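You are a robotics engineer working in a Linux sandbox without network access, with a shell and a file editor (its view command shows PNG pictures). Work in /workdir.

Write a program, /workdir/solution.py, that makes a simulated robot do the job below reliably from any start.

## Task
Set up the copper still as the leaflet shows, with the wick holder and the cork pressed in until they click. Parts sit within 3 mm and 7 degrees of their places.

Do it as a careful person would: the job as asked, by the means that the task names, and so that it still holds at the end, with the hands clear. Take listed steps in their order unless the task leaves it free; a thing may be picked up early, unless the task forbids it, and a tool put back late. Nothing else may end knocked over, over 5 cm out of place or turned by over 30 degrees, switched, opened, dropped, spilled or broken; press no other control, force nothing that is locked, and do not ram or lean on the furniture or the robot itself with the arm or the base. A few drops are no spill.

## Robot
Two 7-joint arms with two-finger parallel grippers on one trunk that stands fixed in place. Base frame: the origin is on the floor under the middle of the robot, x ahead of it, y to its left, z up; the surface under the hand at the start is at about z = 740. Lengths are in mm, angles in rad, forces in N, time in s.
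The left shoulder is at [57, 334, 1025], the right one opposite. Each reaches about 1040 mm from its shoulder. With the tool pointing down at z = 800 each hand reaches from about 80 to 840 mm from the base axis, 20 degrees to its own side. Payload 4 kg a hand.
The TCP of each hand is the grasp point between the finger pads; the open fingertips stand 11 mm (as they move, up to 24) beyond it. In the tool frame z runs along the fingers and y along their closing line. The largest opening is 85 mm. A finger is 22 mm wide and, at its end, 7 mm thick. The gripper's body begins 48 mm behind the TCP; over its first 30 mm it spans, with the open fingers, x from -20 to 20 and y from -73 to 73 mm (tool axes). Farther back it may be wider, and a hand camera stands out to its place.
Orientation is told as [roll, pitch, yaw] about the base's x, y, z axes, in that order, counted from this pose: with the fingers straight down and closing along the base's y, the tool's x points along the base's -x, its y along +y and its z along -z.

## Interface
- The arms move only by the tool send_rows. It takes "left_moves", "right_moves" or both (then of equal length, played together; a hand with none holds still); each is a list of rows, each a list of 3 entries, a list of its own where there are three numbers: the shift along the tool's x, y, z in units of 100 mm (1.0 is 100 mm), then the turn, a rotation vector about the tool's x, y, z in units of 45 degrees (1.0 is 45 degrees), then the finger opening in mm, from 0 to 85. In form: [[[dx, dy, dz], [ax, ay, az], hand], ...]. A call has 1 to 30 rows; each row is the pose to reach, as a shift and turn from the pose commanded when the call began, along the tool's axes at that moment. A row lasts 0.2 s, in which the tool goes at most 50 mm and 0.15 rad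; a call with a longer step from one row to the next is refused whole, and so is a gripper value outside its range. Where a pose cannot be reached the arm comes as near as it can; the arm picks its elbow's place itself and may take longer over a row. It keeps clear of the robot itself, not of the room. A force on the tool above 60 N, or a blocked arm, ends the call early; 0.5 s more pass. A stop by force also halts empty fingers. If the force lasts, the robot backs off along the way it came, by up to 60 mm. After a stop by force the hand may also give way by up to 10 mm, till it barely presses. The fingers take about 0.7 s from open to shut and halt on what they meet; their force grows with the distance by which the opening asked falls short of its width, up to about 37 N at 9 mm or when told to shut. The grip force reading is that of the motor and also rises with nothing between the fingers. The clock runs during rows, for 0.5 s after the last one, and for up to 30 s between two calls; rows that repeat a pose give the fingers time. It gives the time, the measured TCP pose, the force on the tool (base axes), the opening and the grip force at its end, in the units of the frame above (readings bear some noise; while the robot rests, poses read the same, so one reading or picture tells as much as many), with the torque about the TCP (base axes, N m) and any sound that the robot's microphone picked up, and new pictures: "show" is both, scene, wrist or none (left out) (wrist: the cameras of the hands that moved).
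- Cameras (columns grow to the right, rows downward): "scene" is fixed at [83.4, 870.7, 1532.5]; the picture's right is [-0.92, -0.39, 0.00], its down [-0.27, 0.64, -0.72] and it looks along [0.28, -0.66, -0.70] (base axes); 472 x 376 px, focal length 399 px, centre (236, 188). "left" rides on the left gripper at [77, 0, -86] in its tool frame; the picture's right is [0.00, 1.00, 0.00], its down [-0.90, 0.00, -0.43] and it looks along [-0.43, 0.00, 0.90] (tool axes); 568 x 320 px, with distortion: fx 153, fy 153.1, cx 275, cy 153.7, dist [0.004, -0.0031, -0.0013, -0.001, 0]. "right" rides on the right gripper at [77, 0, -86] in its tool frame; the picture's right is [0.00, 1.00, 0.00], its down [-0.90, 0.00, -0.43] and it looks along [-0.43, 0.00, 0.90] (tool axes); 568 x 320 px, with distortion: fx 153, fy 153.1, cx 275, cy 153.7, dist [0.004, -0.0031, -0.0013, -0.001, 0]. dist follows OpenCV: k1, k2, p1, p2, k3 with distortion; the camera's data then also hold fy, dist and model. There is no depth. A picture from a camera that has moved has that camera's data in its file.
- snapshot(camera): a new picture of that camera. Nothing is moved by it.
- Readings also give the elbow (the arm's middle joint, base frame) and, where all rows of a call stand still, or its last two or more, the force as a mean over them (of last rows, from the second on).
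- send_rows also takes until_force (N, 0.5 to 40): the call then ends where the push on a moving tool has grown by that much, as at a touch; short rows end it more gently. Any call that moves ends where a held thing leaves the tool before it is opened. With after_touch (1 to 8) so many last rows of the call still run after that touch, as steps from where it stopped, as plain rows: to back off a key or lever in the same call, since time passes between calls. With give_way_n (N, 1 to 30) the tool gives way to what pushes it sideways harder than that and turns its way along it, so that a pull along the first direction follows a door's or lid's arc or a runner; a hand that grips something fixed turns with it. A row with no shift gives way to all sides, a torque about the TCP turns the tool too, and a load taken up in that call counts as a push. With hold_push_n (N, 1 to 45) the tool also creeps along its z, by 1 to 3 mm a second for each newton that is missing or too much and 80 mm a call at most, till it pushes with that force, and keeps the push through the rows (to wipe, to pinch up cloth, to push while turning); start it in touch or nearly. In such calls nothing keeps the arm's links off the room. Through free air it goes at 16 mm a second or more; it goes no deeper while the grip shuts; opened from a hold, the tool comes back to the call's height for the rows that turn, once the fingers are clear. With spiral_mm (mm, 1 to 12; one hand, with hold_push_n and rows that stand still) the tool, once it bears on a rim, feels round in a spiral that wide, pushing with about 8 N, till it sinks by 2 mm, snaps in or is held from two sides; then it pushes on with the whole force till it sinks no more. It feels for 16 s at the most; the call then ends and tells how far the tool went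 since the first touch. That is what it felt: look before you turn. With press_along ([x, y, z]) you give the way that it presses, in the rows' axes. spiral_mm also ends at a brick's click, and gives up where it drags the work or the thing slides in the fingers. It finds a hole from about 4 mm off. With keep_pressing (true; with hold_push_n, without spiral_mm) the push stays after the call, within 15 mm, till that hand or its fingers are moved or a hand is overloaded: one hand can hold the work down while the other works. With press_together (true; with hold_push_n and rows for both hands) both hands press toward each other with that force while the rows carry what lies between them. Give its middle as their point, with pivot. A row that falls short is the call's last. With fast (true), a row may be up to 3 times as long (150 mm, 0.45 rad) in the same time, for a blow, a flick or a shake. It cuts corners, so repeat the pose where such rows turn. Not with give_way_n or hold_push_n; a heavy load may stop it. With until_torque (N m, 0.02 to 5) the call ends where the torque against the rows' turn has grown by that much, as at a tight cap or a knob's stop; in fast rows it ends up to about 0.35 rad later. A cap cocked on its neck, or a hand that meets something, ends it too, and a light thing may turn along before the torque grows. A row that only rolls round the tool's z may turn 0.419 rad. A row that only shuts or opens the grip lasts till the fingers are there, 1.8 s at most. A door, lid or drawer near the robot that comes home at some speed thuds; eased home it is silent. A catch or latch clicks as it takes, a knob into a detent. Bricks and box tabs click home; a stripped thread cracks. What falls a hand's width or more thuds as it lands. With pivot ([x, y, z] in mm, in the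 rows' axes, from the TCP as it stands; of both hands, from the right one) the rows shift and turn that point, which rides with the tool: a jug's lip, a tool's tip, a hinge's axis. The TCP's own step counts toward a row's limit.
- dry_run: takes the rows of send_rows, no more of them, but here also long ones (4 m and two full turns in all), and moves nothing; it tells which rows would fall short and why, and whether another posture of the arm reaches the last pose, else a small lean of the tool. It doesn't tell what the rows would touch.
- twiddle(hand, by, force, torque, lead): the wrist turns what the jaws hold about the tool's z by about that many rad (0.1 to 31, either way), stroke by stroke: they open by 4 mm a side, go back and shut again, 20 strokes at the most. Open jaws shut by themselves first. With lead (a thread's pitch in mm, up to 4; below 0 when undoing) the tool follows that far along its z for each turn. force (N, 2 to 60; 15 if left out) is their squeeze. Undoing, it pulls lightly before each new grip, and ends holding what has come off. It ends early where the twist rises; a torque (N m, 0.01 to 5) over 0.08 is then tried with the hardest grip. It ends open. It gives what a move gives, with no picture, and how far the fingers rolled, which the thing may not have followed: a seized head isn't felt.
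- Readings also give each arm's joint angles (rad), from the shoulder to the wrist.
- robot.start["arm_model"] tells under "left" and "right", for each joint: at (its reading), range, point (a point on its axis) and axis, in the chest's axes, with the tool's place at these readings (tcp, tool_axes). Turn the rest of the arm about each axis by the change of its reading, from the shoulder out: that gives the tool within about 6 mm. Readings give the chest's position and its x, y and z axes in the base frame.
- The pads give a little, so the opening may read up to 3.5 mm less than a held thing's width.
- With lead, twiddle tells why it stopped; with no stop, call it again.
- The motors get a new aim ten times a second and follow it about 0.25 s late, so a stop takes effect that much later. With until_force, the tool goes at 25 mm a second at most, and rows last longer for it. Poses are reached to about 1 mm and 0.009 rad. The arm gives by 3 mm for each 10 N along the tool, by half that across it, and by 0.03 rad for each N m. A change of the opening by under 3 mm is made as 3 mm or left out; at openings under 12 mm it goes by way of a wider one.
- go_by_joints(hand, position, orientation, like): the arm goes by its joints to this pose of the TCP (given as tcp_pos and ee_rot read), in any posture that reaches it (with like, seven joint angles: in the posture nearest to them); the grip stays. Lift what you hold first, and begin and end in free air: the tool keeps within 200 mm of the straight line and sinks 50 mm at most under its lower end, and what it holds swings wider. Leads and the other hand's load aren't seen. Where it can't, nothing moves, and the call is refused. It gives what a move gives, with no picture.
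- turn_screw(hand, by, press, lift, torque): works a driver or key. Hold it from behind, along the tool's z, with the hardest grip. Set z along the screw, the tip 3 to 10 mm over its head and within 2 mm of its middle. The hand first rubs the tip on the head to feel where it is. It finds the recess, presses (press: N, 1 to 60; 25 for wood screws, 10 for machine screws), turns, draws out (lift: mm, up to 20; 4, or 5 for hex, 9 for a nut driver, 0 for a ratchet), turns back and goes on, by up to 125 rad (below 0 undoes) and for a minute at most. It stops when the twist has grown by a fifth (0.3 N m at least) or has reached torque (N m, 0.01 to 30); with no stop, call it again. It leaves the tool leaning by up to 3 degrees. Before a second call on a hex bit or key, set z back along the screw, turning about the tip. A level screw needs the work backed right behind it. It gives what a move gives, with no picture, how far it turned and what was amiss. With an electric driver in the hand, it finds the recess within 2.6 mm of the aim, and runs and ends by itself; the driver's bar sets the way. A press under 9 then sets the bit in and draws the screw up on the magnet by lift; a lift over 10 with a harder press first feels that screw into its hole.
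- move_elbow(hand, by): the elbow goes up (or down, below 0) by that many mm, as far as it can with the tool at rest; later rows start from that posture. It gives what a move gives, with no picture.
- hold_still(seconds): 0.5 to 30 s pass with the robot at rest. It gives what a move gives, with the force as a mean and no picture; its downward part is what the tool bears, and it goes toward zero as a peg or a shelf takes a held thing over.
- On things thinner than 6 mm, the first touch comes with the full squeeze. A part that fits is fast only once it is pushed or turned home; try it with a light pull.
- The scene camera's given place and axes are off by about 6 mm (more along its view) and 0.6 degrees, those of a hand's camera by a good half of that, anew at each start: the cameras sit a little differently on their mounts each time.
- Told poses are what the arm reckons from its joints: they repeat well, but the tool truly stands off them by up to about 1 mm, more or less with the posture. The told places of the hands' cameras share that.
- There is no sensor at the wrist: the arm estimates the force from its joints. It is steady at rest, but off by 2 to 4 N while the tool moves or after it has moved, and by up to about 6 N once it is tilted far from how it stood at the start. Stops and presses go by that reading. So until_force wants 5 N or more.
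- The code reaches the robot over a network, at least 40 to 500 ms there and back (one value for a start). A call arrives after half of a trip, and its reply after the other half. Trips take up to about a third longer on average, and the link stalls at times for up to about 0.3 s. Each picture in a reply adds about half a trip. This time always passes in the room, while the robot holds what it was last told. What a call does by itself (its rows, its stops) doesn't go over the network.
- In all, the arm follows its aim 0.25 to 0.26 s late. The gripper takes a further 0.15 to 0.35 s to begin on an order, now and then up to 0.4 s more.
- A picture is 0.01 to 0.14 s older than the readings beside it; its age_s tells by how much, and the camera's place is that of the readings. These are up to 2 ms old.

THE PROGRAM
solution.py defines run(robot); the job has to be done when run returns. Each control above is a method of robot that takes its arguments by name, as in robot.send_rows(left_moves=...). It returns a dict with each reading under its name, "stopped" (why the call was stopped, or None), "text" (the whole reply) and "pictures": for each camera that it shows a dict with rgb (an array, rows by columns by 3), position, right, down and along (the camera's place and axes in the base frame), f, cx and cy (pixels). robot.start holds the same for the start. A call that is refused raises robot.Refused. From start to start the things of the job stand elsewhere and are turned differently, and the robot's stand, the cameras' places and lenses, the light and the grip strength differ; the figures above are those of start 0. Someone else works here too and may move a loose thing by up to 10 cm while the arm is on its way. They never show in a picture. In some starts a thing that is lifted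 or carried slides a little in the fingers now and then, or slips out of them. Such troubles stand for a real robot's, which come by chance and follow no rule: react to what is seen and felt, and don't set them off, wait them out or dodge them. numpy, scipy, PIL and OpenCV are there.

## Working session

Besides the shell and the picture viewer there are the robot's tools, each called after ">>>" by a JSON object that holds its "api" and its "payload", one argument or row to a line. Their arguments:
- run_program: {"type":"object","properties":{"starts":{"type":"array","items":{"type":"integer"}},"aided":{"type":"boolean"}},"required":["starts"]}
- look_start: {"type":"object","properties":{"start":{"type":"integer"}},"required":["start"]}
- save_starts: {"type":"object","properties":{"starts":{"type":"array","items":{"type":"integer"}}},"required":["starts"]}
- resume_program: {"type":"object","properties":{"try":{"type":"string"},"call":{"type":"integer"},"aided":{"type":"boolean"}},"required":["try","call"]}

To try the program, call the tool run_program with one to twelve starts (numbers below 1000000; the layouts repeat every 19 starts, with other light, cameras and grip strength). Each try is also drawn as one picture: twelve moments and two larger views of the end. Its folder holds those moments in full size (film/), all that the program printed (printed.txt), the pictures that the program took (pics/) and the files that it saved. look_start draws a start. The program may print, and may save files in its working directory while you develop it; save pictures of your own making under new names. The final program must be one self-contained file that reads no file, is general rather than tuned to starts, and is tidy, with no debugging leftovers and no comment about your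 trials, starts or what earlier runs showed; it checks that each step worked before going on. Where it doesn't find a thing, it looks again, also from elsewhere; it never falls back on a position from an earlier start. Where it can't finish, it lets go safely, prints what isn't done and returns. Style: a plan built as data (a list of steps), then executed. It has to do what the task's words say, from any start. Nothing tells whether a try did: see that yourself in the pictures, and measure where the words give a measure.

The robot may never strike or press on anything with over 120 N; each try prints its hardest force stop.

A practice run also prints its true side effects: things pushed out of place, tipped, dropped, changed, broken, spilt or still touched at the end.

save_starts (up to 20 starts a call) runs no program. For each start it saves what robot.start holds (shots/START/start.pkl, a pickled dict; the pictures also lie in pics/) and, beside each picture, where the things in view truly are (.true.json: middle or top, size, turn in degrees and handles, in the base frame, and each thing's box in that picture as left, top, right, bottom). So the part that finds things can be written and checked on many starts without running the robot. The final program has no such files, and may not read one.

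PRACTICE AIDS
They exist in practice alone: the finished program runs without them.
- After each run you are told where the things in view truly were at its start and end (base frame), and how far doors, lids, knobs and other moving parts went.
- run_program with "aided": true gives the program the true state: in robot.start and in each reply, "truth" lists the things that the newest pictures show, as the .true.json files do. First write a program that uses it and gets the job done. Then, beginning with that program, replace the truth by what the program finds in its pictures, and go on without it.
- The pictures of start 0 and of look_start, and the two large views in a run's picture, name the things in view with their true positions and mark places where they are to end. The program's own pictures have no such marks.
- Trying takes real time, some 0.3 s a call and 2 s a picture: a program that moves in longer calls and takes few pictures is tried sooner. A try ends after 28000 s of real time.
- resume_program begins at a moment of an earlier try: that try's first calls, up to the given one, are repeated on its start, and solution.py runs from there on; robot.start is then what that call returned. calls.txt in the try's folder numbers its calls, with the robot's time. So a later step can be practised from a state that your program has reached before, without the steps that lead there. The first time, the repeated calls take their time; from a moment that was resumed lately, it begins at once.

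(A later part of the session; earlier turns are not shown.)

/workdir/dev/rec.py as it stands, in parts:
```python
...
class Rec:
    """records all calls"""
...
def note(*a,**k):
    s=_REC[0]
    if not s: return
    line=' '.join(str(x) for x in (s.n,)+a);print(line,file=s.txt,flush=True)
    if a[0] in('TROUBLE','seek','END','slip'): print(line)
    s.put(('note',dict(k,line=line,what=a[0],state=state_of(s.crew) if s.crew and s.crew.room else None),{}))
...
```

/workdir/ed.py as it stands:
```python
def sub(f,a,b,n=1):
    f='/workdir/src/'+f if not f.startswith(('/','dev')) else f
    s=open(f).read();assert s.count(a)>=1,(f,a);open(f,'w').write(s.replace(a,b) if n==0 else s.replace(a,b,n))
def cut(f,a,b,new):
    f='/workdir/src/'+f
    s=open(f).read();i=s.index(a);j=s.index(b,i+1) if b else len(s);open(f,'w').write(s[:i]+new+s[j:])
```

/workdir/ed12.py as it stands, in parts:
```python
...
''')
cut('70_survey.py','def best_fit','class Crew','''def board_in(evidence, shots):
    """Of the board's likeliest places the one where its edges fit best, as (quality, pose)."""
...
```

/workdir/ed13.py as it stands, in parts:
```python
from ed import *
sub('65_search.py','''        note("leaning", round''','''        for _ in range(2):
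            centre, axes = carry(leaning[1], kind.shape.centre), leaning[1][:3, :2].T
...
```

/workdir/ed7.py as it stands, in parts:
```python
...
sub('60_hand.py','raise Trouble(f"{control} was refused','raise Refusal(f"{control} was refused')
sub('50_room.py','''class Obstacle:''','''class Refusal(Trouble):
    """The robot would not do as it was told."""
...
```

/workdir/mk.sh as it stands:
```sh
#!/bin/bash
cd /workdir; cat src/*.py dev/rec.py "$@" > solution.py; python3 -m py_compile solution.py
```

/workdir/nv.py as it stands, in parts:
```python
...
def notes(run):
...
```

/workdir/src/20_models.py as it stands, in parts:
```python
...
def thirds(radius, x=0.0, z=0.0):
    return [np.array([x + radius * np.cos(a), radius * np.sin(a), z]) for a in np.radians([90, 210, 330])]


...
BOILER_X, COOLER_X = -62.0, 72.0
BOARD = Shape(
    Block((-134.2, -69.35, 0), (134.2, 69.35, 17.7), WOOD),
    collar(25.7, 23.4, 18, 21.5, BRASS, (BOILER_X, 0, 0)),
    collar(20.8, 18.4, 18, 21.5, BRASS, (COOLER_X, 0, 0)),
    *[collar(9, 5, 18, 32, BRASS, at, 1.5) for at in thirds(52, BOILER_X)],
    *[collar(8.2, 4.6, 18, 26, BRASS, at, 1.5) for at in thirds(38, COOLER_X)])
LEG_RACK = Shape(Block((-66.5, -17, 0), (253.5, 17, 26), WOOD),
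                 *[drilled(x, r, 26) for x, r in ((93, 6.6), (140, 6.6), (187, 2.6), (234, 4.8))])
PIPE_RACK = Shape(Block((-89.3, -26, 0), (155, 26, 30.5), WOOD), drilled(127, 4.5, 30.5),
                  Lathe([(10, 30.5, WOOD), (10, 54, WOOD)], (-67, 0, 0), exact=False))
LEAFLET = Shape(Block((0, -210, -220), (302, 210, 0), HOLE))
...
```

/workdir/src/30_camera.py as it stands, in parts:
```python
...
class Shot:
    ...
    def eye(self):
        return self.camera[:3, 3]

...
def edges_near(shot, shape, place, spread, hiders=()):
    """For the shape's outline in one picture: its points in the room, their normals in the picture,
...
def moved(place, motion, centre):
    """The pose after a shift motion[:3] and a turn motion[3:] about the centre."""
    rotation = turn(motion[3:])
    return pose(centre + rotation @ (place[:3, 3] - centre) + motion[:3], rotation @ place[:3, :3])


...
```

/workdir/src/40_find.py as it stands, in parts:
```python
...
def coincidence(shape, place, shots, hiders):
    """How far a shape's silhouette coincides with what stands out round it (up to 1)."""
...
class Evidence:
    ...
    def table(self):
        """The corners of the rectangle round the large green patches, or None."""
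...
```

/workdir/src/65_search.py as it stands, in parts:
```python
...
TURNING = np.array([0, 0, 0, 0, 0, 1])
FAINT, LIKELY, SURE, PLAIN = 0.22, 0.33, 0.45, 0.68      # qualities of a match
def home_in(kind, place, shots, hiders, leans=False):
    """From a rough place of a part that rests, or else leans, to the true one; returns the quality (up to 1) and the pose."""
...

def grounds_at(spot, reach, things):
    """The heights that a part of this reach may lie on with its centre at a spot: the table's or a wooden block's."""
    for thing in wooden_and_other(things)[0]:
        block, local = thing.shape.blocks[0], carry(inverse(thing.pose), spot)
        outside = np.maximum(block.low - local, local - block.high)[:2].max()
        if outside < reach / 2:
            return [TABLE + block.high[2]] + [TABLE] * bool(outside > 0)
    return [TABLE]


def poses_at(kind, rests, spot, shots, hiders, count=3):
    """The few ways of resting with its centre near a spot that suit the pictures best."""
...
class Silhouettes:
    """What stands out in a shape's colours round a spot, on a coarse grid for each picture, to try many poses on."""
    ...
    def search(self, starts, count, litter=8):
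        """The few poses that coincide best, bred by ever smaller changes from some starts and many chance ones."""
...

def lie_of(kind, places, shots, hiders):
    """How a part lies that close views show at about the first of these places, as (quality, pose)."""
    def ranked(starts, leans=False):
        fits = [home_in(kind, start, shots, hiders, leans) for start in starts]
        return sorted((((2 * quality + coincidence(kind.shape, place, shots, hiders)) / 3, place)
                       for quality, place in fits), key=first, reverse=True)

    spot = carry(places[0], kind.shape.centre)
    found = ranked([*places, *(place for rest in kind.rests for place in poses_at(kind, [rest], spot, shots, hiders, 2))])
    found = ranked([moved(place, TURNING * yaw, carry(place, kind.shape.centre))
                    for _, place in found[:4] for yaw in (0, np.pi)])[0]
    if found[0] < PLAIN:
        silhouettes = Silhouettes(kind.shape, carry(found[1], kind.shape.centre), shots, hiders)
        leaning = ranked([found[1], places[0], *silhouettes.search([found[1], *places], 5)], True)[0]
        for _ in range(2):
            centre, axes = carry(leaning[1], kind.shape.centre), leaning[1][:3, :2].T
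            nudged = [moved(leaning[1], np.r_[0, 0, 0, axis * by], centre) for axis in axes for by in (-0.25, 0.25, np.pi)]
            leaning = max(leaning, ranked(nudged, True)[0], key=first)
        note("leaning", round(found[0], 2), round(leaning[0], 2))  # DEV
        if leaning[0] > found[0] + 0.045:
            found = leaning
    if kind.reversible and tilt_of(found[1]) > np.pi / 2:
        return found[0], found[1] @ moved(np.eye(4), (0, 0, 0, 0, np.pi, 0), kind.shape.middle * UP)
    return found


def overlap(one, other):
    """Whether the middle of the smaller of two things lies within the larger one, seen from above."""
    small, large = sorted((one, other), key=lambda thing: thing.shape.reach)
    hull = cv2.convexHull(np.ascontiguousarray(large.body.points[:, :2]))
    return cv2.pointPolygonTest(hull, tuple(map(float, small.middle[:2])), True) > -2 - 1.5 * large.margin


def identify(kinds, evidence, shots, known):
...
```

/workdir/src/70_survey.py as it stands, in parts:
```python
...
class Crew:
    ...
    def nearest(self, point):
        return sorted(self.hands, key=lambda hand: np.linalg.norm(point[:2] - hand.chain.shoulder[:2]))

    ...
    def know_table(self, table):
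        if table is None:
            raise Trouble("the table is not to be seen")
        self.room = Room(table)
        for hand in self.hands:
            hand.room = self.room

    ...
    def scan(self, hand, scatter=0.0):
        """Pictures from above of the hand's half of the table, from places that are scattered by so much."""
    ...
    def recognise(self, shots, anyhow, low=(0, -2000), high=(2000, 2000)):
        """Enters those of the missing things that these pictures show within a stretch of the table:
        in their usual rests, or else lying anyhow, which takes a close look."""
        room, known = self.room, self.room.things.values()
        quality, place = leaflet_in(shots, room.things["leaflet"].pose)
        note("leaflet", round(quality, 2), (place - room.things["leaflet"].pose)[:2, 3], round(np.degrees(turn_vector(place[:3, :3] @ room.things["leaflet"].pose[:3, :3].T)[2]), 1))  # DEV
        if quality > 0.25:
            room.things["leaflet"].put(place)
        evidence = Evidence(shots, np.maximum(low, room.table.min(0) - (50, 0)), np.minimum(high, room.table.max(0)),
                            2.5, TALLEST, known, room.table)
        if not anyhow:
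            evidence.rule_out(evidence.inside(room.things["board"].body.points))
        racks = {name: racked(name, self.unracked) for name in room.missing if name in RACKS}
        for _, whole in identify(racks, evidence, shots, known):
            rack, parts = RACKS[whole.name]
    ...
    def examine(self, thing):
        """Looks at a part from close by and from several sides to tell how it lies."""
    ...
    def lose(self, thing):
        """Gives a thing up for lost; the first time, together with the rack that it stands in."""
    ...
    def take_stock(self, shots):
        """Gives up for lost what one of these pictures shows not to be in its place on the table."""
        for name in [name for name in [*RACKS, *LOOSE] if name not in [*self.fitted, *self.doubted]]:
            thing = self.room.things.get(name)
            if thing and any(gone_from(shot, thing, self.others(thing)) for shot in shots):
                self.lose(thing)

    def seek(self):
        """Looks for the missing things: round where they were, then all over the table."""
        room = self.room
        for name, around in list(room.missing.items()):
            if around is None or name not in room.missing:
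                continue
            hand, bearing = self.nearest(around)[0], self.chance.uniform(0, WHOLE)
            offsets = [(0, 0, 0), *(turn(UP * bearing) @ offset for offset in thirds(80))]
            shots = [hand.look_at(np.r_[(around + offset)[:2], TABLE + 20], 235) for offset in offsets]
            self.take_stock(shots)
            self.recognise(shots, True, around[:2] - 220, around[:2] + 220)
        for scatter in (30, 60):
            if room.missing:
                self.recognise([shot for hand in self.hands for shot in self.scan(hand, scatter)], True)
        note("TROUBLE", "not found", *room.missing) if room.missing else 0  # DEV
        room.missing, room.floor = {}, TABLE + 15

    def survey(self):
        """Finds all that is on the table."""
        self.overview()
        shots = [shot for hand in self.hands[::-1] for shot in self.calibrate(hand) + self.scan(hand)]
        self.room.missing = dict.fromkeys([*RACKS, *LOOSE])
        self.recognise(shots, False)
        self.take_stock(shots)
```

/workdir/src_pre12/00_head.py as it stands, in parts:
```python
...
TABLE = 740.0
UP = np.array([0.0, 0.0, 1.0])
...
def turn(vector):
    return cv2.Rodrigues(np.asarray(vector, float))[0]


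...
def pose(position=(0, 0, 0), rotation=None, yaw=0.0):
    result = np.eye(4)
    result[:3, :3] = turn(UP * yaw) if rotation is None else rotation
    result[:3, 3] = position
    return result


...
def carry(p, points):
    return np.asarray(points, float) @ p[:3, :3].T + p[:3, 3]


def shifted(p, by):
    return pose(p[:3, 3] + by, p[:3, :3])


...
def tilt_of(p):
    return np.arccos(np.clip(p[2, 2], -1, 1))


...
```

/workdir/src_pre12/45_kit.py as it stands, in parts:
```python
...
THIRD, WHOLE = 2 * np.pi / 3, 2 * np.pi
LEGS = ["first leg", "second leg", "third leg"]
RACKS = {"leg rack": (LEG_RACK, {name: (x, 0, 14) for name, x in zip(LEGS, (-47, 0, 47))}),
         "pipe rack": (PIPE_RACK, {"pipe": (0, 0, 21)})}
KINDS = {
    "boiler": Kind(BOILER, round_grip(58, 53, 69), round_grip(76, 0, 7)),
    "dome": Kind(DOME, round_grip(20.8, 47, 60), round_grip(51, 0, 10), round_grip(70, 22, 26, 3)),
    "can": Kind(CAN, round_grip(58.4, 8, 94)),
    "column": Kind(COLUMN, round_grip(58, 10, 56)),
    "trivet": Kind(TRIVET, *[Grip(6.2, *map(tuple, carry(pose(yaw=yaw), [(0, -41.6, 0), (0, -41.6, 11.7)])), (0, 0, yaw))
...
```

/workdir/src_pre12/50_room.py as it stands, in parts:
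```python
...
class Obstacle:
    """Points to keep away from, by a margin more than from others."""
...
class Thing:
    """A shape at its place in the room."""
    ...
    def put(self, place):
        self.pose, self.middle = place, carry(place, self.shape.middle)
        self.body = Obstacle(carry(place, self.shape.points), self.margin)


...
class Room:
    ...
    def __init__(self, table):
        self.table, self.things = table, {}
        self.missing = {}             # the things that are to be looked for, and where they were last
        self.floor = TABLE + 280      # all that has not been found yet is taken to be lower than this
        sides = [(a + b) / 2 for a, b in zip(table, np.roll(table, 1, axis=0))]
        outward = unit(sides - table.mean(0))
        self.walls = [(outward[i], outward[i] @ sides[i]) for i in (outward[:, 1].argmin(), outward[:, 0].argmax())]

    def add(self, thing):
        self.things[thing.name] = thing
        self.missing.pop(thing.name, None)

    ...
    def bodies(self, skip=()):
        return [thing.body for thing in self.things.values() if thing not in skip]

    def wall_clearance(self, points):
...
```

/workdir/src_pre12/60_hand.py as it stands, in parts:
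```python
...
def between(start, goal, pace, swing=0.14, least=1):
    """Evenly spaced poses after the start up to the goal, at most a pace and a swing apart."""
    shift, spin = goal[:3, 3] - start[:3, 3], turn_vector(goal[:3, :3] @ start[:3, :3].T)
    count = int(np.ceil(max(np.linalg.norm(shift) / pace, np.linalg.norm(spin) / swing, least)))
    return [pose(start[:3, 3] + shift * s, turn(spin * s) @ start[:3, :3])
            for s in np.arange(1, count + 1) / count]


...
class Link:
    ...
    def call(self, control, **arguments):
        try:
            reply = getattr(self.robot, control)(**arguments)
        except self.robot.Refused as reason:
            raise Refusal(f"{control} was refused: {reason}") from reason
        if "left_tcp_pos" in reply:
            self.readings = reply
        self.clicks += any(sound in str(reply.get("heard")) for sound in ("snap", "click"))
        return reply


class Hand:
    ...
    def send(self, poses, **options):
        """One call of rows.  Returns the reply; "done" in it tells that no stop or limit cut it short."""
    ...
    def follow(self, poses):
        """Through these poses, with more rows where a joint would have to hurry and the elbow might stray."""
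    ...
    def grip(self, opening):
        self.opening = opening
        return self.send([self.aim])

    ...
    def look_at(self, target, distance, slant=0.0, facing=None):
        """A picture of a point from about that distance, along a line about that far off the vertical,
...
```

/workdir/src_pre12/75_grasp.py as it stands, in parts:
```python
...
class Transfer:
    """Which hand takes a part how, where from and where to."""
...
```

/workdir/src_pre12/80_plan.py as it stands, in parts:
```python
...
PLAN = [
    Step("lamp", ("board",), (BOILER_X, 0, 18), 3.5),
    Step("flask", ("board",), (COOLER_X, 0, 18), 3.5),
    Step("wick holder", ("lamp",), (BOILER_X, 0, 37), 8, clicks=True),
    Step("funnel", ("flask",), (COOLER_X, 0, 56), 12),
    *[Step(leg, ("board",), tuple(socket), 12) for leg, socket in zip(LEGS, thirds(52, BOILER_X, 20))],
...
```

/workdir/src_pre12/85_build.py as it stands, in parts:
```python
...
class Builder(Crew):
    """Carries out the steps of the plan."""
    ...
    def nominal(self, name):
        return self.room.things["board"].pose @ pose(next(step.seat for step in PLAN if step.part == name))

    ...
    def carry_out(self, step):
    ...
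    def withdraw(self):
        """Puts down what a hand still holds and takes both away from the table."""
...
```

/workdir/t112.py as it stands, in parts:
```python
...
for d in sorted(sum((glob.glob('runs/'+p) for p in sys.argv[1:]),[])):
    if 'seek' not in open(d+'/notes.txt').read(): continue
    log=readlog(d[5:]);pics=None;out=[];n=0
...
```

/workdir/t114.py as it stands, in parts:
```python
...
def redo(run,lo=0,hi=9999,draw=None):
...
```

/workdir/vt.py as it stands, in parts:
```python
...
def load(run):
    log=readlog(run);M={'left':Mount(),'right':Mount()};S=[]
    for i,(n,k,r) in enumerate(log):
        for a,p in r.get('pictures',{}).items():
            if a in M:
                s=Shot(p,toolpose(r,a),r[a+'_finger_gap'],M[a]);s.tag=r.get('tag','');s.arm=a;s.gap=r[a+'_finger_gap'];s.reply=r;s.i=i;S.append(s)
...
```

```bash
cd /workdir && export OMP_NUM_THREADS=1 OPENBLAS_NUM_THREADS=1; cat > ed14.py <<'E'
from ed import *
cut('65_search.py','def lie_of(','def overlap(','''def lie_of(kind, places, shots, hiders):
    """How a part lies that close views show at about the first of these places, as (quality, pose)."""
    shape = kind.shape

    def ranked(starts, leans=False, known=()):
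        fits = [home_in(kind, start, shots, hiders, leans) for start in starts]
        fits = [((2 * quality + coincidence(shape, place, shots, hiders)) / 3, place) for quality, place in fits]
        return sorted([*fits, *known], key=first, reverse=True)

    def edges_on(match):
        found = (edges_near(shot, shape, match[1], 1, hiders)[2:] for shot in shots)
        return sum((trust * np.exp(-0.5 * misses ** 2)) @ plain ** 2 for misses, trust, plain in found)

    spot = carry(places[0], shape.centre)
    resting = ranked([*places, *(place for rest in kind.rests for place in poses_at(kind, [rest], spot, shots, hiders, 2))])
    quality, place = ranked([moved(place, TURNING * yaw, carry(place, shape.centre))
                             for _, place in resting[:4] for yaw in (0, np.pi)])[0]
    if quality < PLAIN:
        silhouettes = Silhouettes(shape, carry(place, shape.centre) if quality > FAINT else spot, shots, hiders)
        leaning = ranked([place, places[0], *silhouettes.search([place, *places], 5)], True)
        for _ in range(2):
            best = leaning[0][1]
            leaning = ranked([moved(best, np.r_[0, 0, 0, axis * by], carry(best, shape.centre))
                              for axis in best[:3, :2].T for by in (-0.25, 0.25, np.pi)], True, leaning)
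        note("leaning", round(quality, 2), round(leaning[0][0], 2))  # DEV
        if leaning[0][0] > quality + 0.05:      # of poses that fit alike, the one that explains most is true
            quality, place = max((match for match in leaning if match[0] > leaning[0][0] - 0.03), key=edges_on)
    if kind.reversible and tilt_of(place) > np.pi / 2:
        return quality, place @ moved(np.eye(4), (0, 0, 0, 0, np.pi, 0), shape.middle * UP)
    return quality, place


''')
cut('65_search.py','def grounds_at(','    for thing in wooden_and_other','''def top_at(spot, things):
    """How high these things reach round a spot."""
    points = np.vstack([thing.body.points for thing in things])
    return points[np.linalg.norm((points - spot)[:, :2], axis=1) < 32, 2].max(initial=TABLE)


def grounds_at(spot, reach, things):
    """The heights that a part of this reach may lie on with its centre at a spot: the table's,
    a wooden block's or that of what stands there."""
    if spot[2] > TABLE + 25 + reach:
        return [top_at(spot, things)]
''')
sub('50_room.py','''        self.floor = TABLE + 280      # all that has not been found yet is taken to be lower than this
''','''        self.floor = TABLE + 280      # all that has not been found yet is taken to be lower than this
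        self.perches = []             # or else to lie on top of other things, within these obstacles
''')
sub('50_room.py','''if thing not in skip]
''','''if thing not in skip] + self.perches
''')
sub('70_survey.py','if quality > 0.25:','if quality > 0.42:')
cut('70_survey.py','    def seek(self):','    def survey(','''    def perched(self, name, around):
        """A part as it would stand on top of each stack that it may have fallen onto from some place."""
        board, things = self.room.things["board"], self.room.things.values()
        spots = [np.r_[spot[:2], top_at(spot, things)] for spot in carry(board.pose, [(BOILER_X, 0, 0), (COOLER_X, 0, 0)])]
        return [Thing(name, KINDS[name].shape, pose(spot, board.pose[:3, :3]))
                for spot in sorted(spots, key=lambda spot: np.linalg.norm((spot - around)[:2]))
                if name in KINDS and np.linalg.norm((spot - around)[:2]) < 130 and spot[2] < around[2] + 40]

    def seek(self):
        """Looks for the missing things: round where they were, on top of the stacks there, then all over the table."""
        room = self.room
        lost = [(name, around, self.perched(name, around)) for name, around in room.missing.items() if around is not None]
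        room.perches = [Obstacle([thing.middle], thing.shape.reach + 15) for *_, perched in lost for thing in perched]
        for name, around, perched in lost:
            if name in room.missing:
                hand, bearing = self.nearest(around)[0], self.chance.uniform(0, WHOLE)
                offsets = [(0, 0, 0), *(turn(UP * bearing) @ offset for offset in thirds(80))]
                shots = [hand.look_at(np.r_[(around + offset)[:2], TABLE + 20], 235) for offset in offsets]
                self.take_stock(shots)
                self.recognise(shots, True, around[:2] - 220, around[:2] + 220)
            for thing in perched:
                if name in room.missing:
                    note("seek", "perched", name, thing.middle)  # DEV
                    with contextlib.suppress(Trouble):
                        self.examine(thing)
        for scatter in (30, 60):
            if room.missing:
                self.recognise([shot for hand in self.hands for shot in self.scan(hand, scatter)], True)
        note("TROUBLE", "not found", *room.missing) if room.missing else 0  # DEV
        room.missing, room.floor, room.perches = {}, TABLE + 15, []

''')
E
python3 ed14.py; python3 t114.py 021_start389 400 520; cat t24.py; cat fake.py | head -80
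```

```text
021 389 435 sieve 0.45 -> 0.53 [576.  77. 886.] d [-18.   9.   3.] tilt [61. 50. 81.] 6s
021 389 442 sieve 0.47 -> 0.59 [577.  78. 885.] d [-16.   9.   4.] tilt [ 95.  48. 143.] 7s
021 389 448 sieve 0.43 -> 0.55 [577.  78. 885.] d [-7.  5.  4.] tilt [95. 48. 49.] 8s
021 389 471 sieve 0.53 -> 0.56 [578.  77. 888.] d [-14.   5.  -4.] tilt [ 76.  60. 136.] 7s
021 389 478 sieve 0.49 -> 0.67 [579.  77. 884.] d [-14.   6.  -8.] tilt [ 76.  43. 111.] 7s
021 389 509 sieve 0.12 -> 0.09 [ 638. -105.  749.] d [0. 0. 0.] tilt [0. 0. 0.] 2s
# dry run of motion on the fake robot (no vision)
from t20 import *
import vt,fake,t20
G=Builder.carry_out.__globals__
G['fit']=lambda shape,place,*a,**k:(place,.7);G['fit_widely']=lambda shape,place,*a,**k:(place,.7);G['home_in']=lambda kind,place,*a,**k:(.7,place);G['slip_of']=lambda *a:None;G['gone_from']=lambda *a:False
G['Shot']=lambda pic,tool,gap,mount,h:type('S',(),{'tool':tool})
def settle(kind,P):
    sh=kind.shape;c=carry(P,sh.centre)
    if any(abs(r[2,:3]-P[2,:3]).max()<.02 for r in kind.rests) or not kind.period and any(abs(tilt_of(r)-tilt_of(P))<.02 for r in kind.rests): return P
    if kind.period: 
        if tilt_of(P)<kind.brink: r=kind.rests[0]
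        else: r=min(kind.rests[1:],key=lambda r:abs(tilt_of(r)-tilt_of(P)))
    else:
        t=tilt_of(P);h=lambda t:carry(tipped(sh,t),sh.centre)[2];d=.02 if h(t+.02)<h(t) else -.02
        while h(t+d)<h(t): t+=d
        r=min(kind.rests,key=lambda r:abs(tilt_of(r)-t))
    Q=pose(yaw=np.arctan2(P[1,2],P[0,2])-np.arctan2(r[1,2],r[0,2]))@r
    return shifted(Q,np.r_[(c-carry(Q,sh.centre))[:2],TABLE])
G['lie_of']=lambda kind,places,*a:(.7,settle(kind,places[0]))
def nt(*a,**k):
    if a[0]=='STEP': nt.s=a[1]
    if a[0]=='plan': nt.log.append(f"{a[1]}[{a[3].sum():.1f} {a[5][0]:.0f}/{a[5][1]:.0f} w{a[7]:.0f}]")
    if a[0]=='plan' and nt.loud and (a[1] and nt.s!='wick holder' or nt.s=='coil' or a[3].sum()>6): print('  ',nt.s,nt.log[-1])
    if a[0]=='TROUBLE':
        import traceback;e=a[1];nt.n+=1;nt.log.append(str(e))
        if nt.loud: print('  ',nt.s,*a[1:],[(x.name,x.lineno) for x in traceback.extract_tb(e.__traceback__)][2:] if isinstance(e,Exception) else '')
    if nt.n>2: raise KeyError
nt.loud=True;nt.log=[]
G['note']=nt
G['said']=lambda r:''
def prep(k):
    f,c=setup(k);c.__class__=Builder;c.plan=None;c.relayed=set();c.shaken=[];nt.n=0
    f.r['left_force']=f.r['right_force']=[0,0,0];f.r['stopped']=None;f.r['left_torque']=f.r['right_torque']=[0,0,0]
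    for h in c.hands: h.settle_elbow(h.home)
    def pick(thing,plan): f.width=plan.hold.width;Builder.pick(c,thing,plan)
    def lower(hand,tool,depth,enough,bearable,beyond=5): hand.feel_to(tool,5,9);c.link.clicks+=k%2;return 0
    def press(hand,thing): Builder.press(c,hand,thing);c.link.clicks+=1
    c.pick=pick;c.lower=lower;c.press=press
    return f,c
if __name__=='__main__':
  for k in map(int,sys.argv[1:]):
    f,c=prep(k);t=time.time()
    try:
        for st in PLAN: c.carry_out(st)
        c.withdraw()
    except (Trouble,KeyError) as e: print('  ',st.part,'FAILED',[h.aim[:3,3].round() for h in c.hands])
    print(k,f.n,'calls',round(f.t),'sim s',round(time.time()-t),'cpu','elbow',getattr(f,'elb',0),flush=True)
from vt import *
class Fake:
    class Refused(Exception): pass
    def __init__(f,k):
        s=f.start=pickle.load(open(f'/workdir/shots/{k%19}/start.pkl','rb'));f.r=dict(s);f.n=0;f.t=0
        f.ch={n:Chain(s['arm_model'][n],np.array(s['chest position'])) for n in('left','right')};f.q={n:f.ch[n].rest.copy() for n in f.ch};f.aim={n:f.ch[n].tool for n in f.ch}
    def set(f,n,P,g=None):
        f.aim[n]=P;f.r=dict(f.r);f.r.update({n+'_tcp_pos':P[:3,3].tolist(),n+'_ee_rot':Rotation.from_matrix(P[:3,:3]@tool_axes(0)).as_euler('xyz').tolist(),n+'_joint angles':f.q[n].tolist()})
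        if g is not None: f.r[n+'_finger_gap']=g
    def send_rows(f,**k):
        f.n+=1
        for n in f.ch:
            if n+'_moves' not in k: continue
            A=L=f.aim[n];assert len(k[n+'_moves'])<=30;f.t+=.8+.2*len(k[n+'_moves'])
            for d,a,g in k[n+'_moves']:
                P=A@pose(np.array(d)*100,turn(np.array(a)*np.pi/4));q=f.ch[n].step(f.q[n],P)
                D=inverse(L)@P;assert np.linalg.norm(D[:3,3])<=50 and np.linalg.norm(turn_vector(D[:3,:3]))<=.15,D;L=P
                if f.ch[n].leeway(q)<0: print('LEEWAY',n,P[:3,3].round(),q)
                if q is not None: f.q[n]=q
            f.set(n,P,g if g or not hasattr(f,"width") else f.width)
        return dict(f.r)
    def go_by_joints(f,hand,position,orientation,like):
        f.n+=1;f.t+=2;f.q[hand]=np.array(like);f.set(hand,pose(position,Rotation.from_euler('xyz',orientation).as_matrix()@tool_axes(0)));return dict(f.r)
    def snapshot(f,camera): f.n+=1;f.t+=.5;return {'pictures':f.start['pictures'],'text':''}

    def move_elbow(f,hand,by):
        f.n+=1;f.t+=2;f.elb=getattr(f,'elb',0)+1;q=f.ch[hand].posture(f.aim[hand])
        if q is not None: f.q[hand]=q
        f.set(hand,f.aim[hand]);return dict(f.r)
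```

```bash
cd /workdir && export OMP_NUM_THREADS=1 OPENBLAS_NUM_THREADS=1; cat > t117.py <<'E'
from t114 import *
R=sorted(d[5:] for d in glob.glob('runs/01[7-9]_*')+glob.glob('runs/02[01]_*') if 'examine' in open(d+'/notes.txt').read())
for r in R[int(sys.argv[1])::2]:
    try: redo(r)
    except Exception as e: print(r,repr(e))
E
(python3 t117.py 0 > o1.txt 2>&1 &) ; (python3 t117.py 1 > o2.txt 2>&1 &); for r in 018_start300 018_start304 019_start308 019_start311 019_start312 019_start313 019_start314 019_start315; do echo == $r; sed -n '/STEP pipe/,$p' runs/$r/notes.txt | grep -E "TROUBLE|examine|plan|END|held" | cut -c1-125 | uniq -f1 | head -9; done
```

```text
== 018_start300
724 plan  right [0.9 0.1 0.1] tilts [14.0 14.0] w 10 25 25
732 TROUBLE injected drop pipe from 236
734 TROUBLE the pipe slipped out of the fingers
748 examine pipe 0.51 [ 678.6 -221.8  750.1] moved [-0.7 -0.9  0.0] tilt [90.0 90.0  0.0]
755 examine pipe 0.5 [ 678.8 -222.4  750.1] moved [ 0.2 -0.6  0.0] tilt [90.0 90.0  0.0]
760 plan relay34 right [0.9 0.2 4.9] tilts [ 1.0 54.0] w 10 25 25
782 examine pipe 0.56 [ 493.2 -387.8  750.1] moved [  3.8   0.2 -16.2] tilt [34.0 90.0 56.0]
786 plan relay34 right [1.2 1.6 2.1] tilts [18.0 37.0] w 10 25 25
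793 TROUBLE the fingers did not get the pipe
== 018_start304
949 plan  right [0.9 0.2 0.1] tilts [14.0 14.0] w 10 25 25
957 TROUBLE injected drop pipe from 303
959 TROUBLE the pipe slipped out of the fingers
974 examine pipe 0.58 [ 473.8 -177.1  750.1] moved [-1.2  1.8  0.0] tilt [90.0 90.0  0.0]
981 examine pipe 0.58 [ 474.8 -178.1  750.1] moved [ 1.0 -1.1  0.0] tilt [90.0 90.0  0.0]
981 TROUBLE there is no way to take the pipe
987 examine pipe 0.56 [ 475.4 -178.5  750.1] moved [ 0.5 -0.4  0.0] tilt [90.0 90.0  0.0]
987 TROUBLE there is no way to take the pipe
996 examine pipe 0.57 [ 474.6 -177.7  750.1] moved [-0.7  0.8  0.0] tilt [90.0 90.0  0.0]
== 019_start308
634 plan  right [0.8 0.1 0.1] tilts [14.0 14.0] w 10 25 25
642 TROUBLE injected drop pipe from 258
644 TROUBLE the pipe slipped out of the fingers
658 examine pipe 0.52 [471.3 -69.8 750.1] moved [-2.9  2.0  0.0] tilt [90.0 90.0  4.0]
709 examine thermometer 0.29 [ 241.2 -440.9  756.0] moved [-10.4 -17.4   1.3] tilt [ 90.0 180.0  90.0]
763 examine thermometer 0.03 [298.6 645.5 756.0] moved [18.8  7.9  6.3] tilt [60.0  0.0 60.0]
763 TROUBLE not found thermometer
773 examine pipe 0.55 [473.4 -71.4 750.1] moved [ 2.1 -1.6  0.0] tilt [90.0 90.0  4.0]
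794 held out 0.37 [-3.2  4.8  0.7] [ 8.7 -1.2 -2.9]
== 019_start311
827 plan  right [0.8 0.1 0.1] tilts [14.0 14.0] w 10 25 25
834 TROUBLE injected drop pipe from 102
836 TROUBLE the pipe slipped out of the fingers
850 examine pipe 0.45 [ 578.4 -244.9  792.2] moved [ 5.3 -0.0  2.2] tilt [ 0.0 18.0 18.0]
857 examine pipe 0.51 [ 578.5 -245.1  792.2] moved [ 0.1 -0.2  0.0] tilt [18.0 18.0  0.0]
867 TROUBLE go_by_joints was refused: it found no way there; nothing moved
879 END fitted 17 cpu 305 t 1801.7
== 019_start312
680 plan  right [0.8 0.7 0.6] tilts [22.0 22.0] w 10 25 25
688 TROUBLE injected drop pipe from 263
690 TROUBLE the pipe slipped out of the fingers
705 examine pipe 0.32 [ 722.8 -144.3  780.6] moved [0.8 1.8 0.0] tilt [90.0 90.0  2.0]
712 examine pipe 0.38 [ 723.8 -144.9  780.6] moved [-26.5  22.1   0.0] tilt [ 90.0  90.0 173.0]
761 examine pipe 0.36 [ 723.0 -145.1  780.6] moved [-27.4  22.5   0.0] tilt [ 90.0  90.0 176.0]
814 examine pipe 0.36 [ 722.7 -143.3  780.6] moved [1.2 4.1 0.0] tilt [90.0 90.0  3.0]
814 TROUBLE not found pipe
867 examine pipe 0.34 [ 722.1 -146.2  780.6] moved [1.6 2.3 0.0] tilt [90.0 90.0  3.0]
== 019_start313
624 plan  right [0.8 0.1 0.1] tilts [14.0 14.0] w 10 25 25
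632 TROUBLE injected drop pipe from 258
634 TROUBLE the pipe slipped out of the fingers
648 examine pipe 0.37 [ 604.4 -151.9  750.1] moved [ 2.8 -0.8  0.0] tilt [90.0 90.0  3.0]
655 examine pipe 0.35 [ 607.7 -151.3  750.1] moved [ 34.9 -11.0 -17.7] tilt [ 90.0  90.0 173.0]
664 examine pipe 0.18 [737.6  -1.3 769.0] moved [5.0 0.1 0.0] tilt [0.0 0.0 0.0]
717 examine pipe 0.26 [584.4   4.6 978.0] moved [-0.4  3.2  0.0] tilt [0.0 0.0 0.0]
726 examine pipe 0.38 [ 607.7 -152.9  750.1] moved [6.7 0.5 0.0] tilt [90.0 90.0  8.0]
777 examine pipe 0.37 [ 608.3 -153.5  750.1] moved [ 0.9 -2.5  0.0] tilt [90.0 90.0  2.0]
== 019_start314
614 plan  right [0.9 0.6 0.6] tilts [17.0 17.0] w 10 25 25
622 TROUBLE injected drop pipe from 237
624 TROUBLE the pipe slipped out of the fingers
639 examine pipe 0.53 [ 769.0 -367.1  790.1] moved [-17.2  -9.1  21.1] tilt [  0.0 101.0 101.0]
646 examine pipe 0.52 [ 768.9 -368.0  790.1] moved [-0.1 -0.9  0.0] tilt [101.0 101.0   0.0]
646 TROUBLE there is no way to take the pipe
653 examine pipe 0.53 [ 769.0 -367.6  790.1] moved [0.1 0.4 0.0] tilt [101.0 101.0   0.0]
653 TROUBLE there is no way to take the pipe
660 examine pipe 0.51 [ 768.8 -367.6  790.1] moved [-0.1  0.0  0.0] tilt [101.0 101.0   0.0]
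== 019_start315
597 plan  left [0.9 0.1 0.0] tilts [0.0 0.0] w 10 25 25
605 TROUBLE injected drop pipe from 297
607 TROUBLE the pipe slipped out of the fingers
625 examine pipe 0.47 [589.7  77.5 767.8] moved [0.6 0.0 0.0] tilt [90.0 90.0  0.0]
633 examine pipe 0.46 [588.1  78.7 767.8] moved [-1.6  1.2  0.0] tilt [90.0 90.0  1.0]
642 TROUBLE the pipe slipped out of the fingers
739 TROUBLE not found pipe
833 END fitted 17 cpu 253 t 1558.7
```

```bash
cd /workdir && sed -n '362,367p' runs/021_start394/calls.txt | cut -c1-200; head -3 runs/021_start394/calls.txt | cut -c1-200; sed -n '/STEP pipe/,$p' runs/019_start308/notes.txt | cut -c1-150 | sed -n '18,60p'
```

```text
362 718.6 s send_rows
363 718.9 s snapshot
364 723.1 s send_rows
365 724.1 s send_rows
366 725.2 s go_by_joints
367 727.4 s send_rows
1 0.2 s snapshot
2 0.6 s snapshot
3 4.0 s go_by_joints
658 examine pipe 0.52 [471.3 -69.8 750.1] moved [-2.9  2.0  0.0] tilt [90.0 90.0  4.0]
701 seek thermometer 0.22 [ 251.6 -423.5  754.7] 90.0
709 leaning 0.29 0.29
709 examine thermometer 0.29 [ 241.2 -440.9  756.0] moved [-10.4 -17.4   1.3] tilt [ 90.0 180.0  90.0]
753 seek thermometer 0.27 [279.9 637.6 749.7] 60.0
763 leaning 0.03 -0.01
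763 examine thermometer 0.03 [298.6 645.5 756.0] moved [18.8  7.9  6.3] tilt [60.0  0.0 60.0]
763 TROUBLE not found thermometer
773 leaning 0.55 0.52
773 examine pipe 0.55 [473.4 -71.4 750.1] moved [ 2.1 -1.6  0.0] tilt [90.0 90.0  4.0]
779 hover 0.47 [-0.1  1.2  0.0]
781 grip [ 0.8 -0.7  0.1] [ 0.8 -0.7 -0.1] gap 0.4 [ 1.1 -0.8  0.0]
781 gripped
783 slip 0.21 [-0.0 14.0  0.0] 0.0
783 hold slid gap 0.4
794 held out 0.37 [-3.2  4.8  0.7] [ 8.7 -1.2 -2.9]
796 sight board 0.84 [ 0.8 -0.2 -0.4] 0.1
796 sight dome 0.72 [0.4 0.2 0.0] 0.0
796 parent dome [2.0 0.6]
798 sight board 0.88 [-0.7  0.4  0.1] -0.1
798 sight coil 0.79 [-0.1  0.2  0.0] 0.0
798 parent coil [2.3 0.8]
802 sight pipe 0.49 [-2.6  4.4  0.0] 7.8
802 plan  right [1.0 0.2 0.6] tilts [9.0 0.0] w 10 25 25
804 hover 0.5 [-0.5  0.3  0.1]
806 grip [ 0.6 -0.3  0.1] [ 0.5 -1.5 -0.3] gap 0.4 [0.7 2.0 1.2]
806 gripped
812 hold  gap 0.4
815 hold  gap 0.4
815 aside 0.5
817 insert err [0.5 0.2] left 8.0 [ 2.4 -2.6  1.0] [-7.0 24.0 -1.0] True
818 push [ 0.4 -0.0  5.9] [ 0.5 -2.9  6.0] 3 []
819 wiggle [ 1.1 -0.6 -1.6] [ 0.9 -3.3  5.9] 6 []
825 sight board 0.85 [ 0.0 -0.6  0.4] 0.1
825 inspect 0.38 moved [ 0.8  0.4 -1.8] off [ 3.4  1.6 -1.8] tilt 1.4
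825 inspect 0.38 moved [ 1.0  0.5 -1.7] off [ 3.5  1.5 -1.7] tilt 0.9
829 inspect 0.34 moved [-0.0  0.4 -1.4] off [ 2.1  1.7 -1.4] tilt 1.1
829 inspect 0.35 moved [ 0.1  0.3 -2.5] off [ 2.8  1.8 -2.5] tilt 2.0
833 inspect 0.34 moved [ 0.2  0.4 -0.2] off [ 1.6  1.4 -0.2] tilt 1.4
833 inspect 0.34 moved [ 0.7  0.5 -2.0] off [ 2.6  1.6 -2.0] tilt 1.0
833 TROUBLE the pipe does not sit in its place
845 seek pipe 0.43 [389.8 153.7 750.1] 90.0
851 leaning 0.04 -0.0
```

```bash
cd /workdir && export OMP_NUM_THREADS=1 OPENBLAS_NUM_THREADS=1; for d in runs/020_* runs/021_*; do sed -n '/STEP pipe/,/STEP cork/p' $d/notes.txt | grep inspect | awk '{printf "%s ",$3}'; echo -n "| "; done; echo; python3 nv.py 019_start308 'inspect|held' 0 790 834
```

```text
0.69 | 0.6 | 0.59 | 0.55 | 0.63 | 0.6 | | 0.54 | 0.59 | 0.63 | | 0.59 | 0.66 | 0.6 | 0.53 | | 0.6 | 0.62 | 0.54 | | 
19
```

View /workdir/v/a.png

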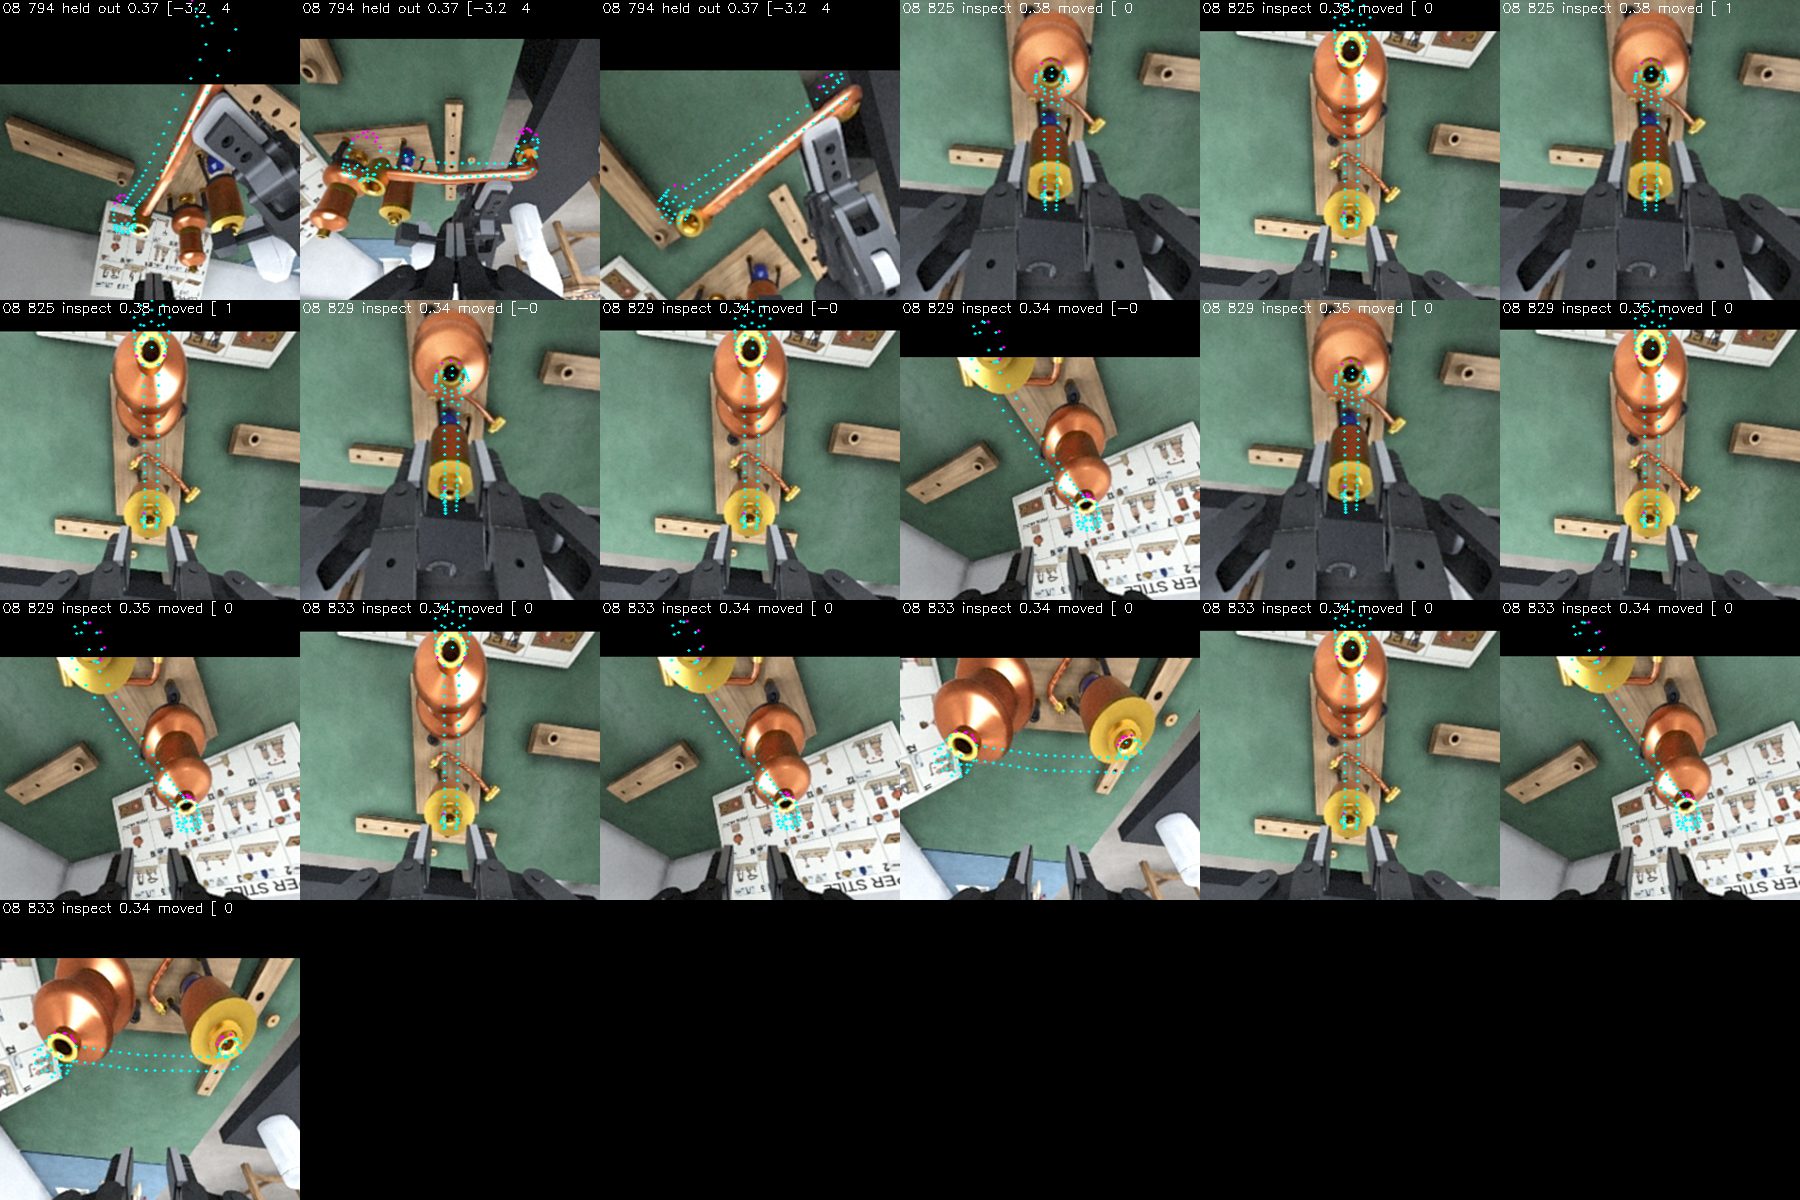

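```bash
cd /workdir && cat > dev/e11.py <<'E'


# resumes from the state that a note of an earlier run holds; /workdir/resume.json: {start: {run, call, until, drop}}
def _shape_of(n): return {'board':BOARD,'leaflet':LEAFLET,'leg rack':LEG_RACK,'pipe rack':PIPE_RACK}.get(n) or KINDS[n].shape
def run(robot):
    import traceback,json,re
    spec=json.load(open('/workdir/resume.json'));k=re.search(r'start(\d+)',_os.getcwd())[1];spec=spec[k]
    f=open(f"/workdir/runs/{spec['run']}/log.pkl",'rb');n=0;st=None;part=None;first_start=None;taken=None;last=None;done=[]
    while 1:
        try: name,kw,r=_pk.load(f)
        except EOFError: break
        if name=='note':
            st=kw['state'] or st
            if kw['what']=='STEP': part=kw['line'].split('STEP ')[1]
            if kw['what']=='hover' and not any(p==part for p,_ in done): done.append((part,kw['show'][0][1]))
        elif name=='start': first_start=r
        else:
            n+=1
            if n>spec['call']: break
            if 'left_tcp_pos' in r: last=r
    t0=_time.process_time()
    class R:
        Refused=robot.Refused;start={**first_start,**last,**robot.start}
        def __getattr__(s,n): return getattr(robot,n)
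    rec=Rec(R());c=Builder(rec);rec.crew=c;c.know_table(st['table']);room=c.room;room.floor=TABLE+15
    print('resumed at',rec.start['t'],rec.start['right_tcp_pos'],rec.start['left_tcp_pos'],'logged',last['t'],last['right_tcp_pos'],last['left_tcp_pos'])
    for nm,p in st['things'].items(): room.add(Thing(nm,_shape_of(nm),p,8*(nm=='leaflet')))
    step=next(s for s in PLAN if s.part==part)
    for s in PLAN[:PLAN.index(step)]: c.fitted.append(s.part);c.unracked.add(s.part)
    for h in c.hands:
        h.mount.fix=st['fix'][h.name];h.opening=st['opening'][h.name];h.is_parked=st['home'][h.name]
        if not h.is_parked: hand=h
    c.plan=Transfer(0,hand,None,None,None);hand.adrift=True
    try:
        if done and done[-1][0]==part:
            c.haunts[part]=[done[-1][1],c.nominal(part)];c.unracked.add(part)
        if hand.name in st['loads']:
            hand.hold=st['loads'][hand.name][1];hand.load=Thing(part,KINDS[part].shape,hand.pose@hand.hold)
            if 'drop' in spec:
                hand.follow(between(hand.aim,shifted(hand.aim,spec['drop']),20))
                thing,hand.load=hand.load,None
                hand.opening=min(85,hand.gap+12);hand.send([hand.aim]*3);hand.grip(0);thing.put(hand.pose@hand.hold);room.lose(thing)
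            else: room.lose(hand.load);hand.load=None
        elif part not in room.things: room.lose(Thing(part,KINDS[part].shape,pose(hand.pose[:3,3]-UP*30-KINDS[part].shape.middle)))
        for s in PLAN[PLAN.index(step):PLAN.index(step)+spec.get('steps',1)]: c.carry_out(s)
        note('END','recovered')
    except Exception as e: note('END',repr(e),'' if isinstance(e,Trouble) else traceback.format_exc())
    c.withdraw()
    note('END','fitted',len(c.fitted),'cpu',round(_time.process_time()-t0),'t',rec.last['t'])
E
cat > resume.json <<'E'
{"394":{"run":"021_start394","call":364},"389":{"run":"021_start389","call":416}}
E
./mk.sh dev/e11.py; sleep 240; cat o1.txt o2.txt | wc -l; pgrep -f t117 | wc -l
```

```text
124
2
```

```bash
cd /workdir && while pgrep -f t117.py >/dev/null; do sleep 5; done; cat o1.txt o2.txt | sort -k1,1 -k2,2n -k3,3n > o3.txt; wc -l o3.txt; python3 - <<'E'
import re
for l in open('/workdir/o3.txt'):
    m=re.search(r'([\d.-]+) -> ([\d.-]+) \[.*d \[(.*?)\] tilt \[(.*?)\]',l)
    if not m: print(l.strip());continue
    a,b=float(m[1]),float(m[2]);d=[abs(float(x)) for x in m[3].split()];t=[float(x) for x in m[4].split()]
    if max(a,b)>0.39 and (max(d)>2 or t[2]>6 or (a>0.41)!=(b>0.41)): print(l.strip())
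E
```

```text
Still running in the background as job /tmp/bash_jobs.1000/51d8cee4da76 (pid 15827).
```

```bash
cd /workdir; pgrep -af t117 | cut -c1-80; tail -n2 o1.txt o2.txt
```

```text
==> o1.txt <==
021 389 684 sieve 0.54 -> 0.56 [577.  77. 891.] d [-15.   6.   6.] tilt [ 89.  48. 137.] 5s
021 389 691 sieve 0.46 -> 0.61 [578.  78. 884.] d [-14.   7.  -1.] tilt [ 89.  39. 125.] 5s

==> o2.txt <==
021 396 453 coil 0.51 -> 0.5 [ 744. -265.  760.] d [0. 0. 0.] tilt [90. 90.  0.] 4s
021 396 478 coil 0.62 -> 0.62 [ 565. -329.  760.] d [0. 0. 0.] tilt [90. 90.  0.] 5s
```

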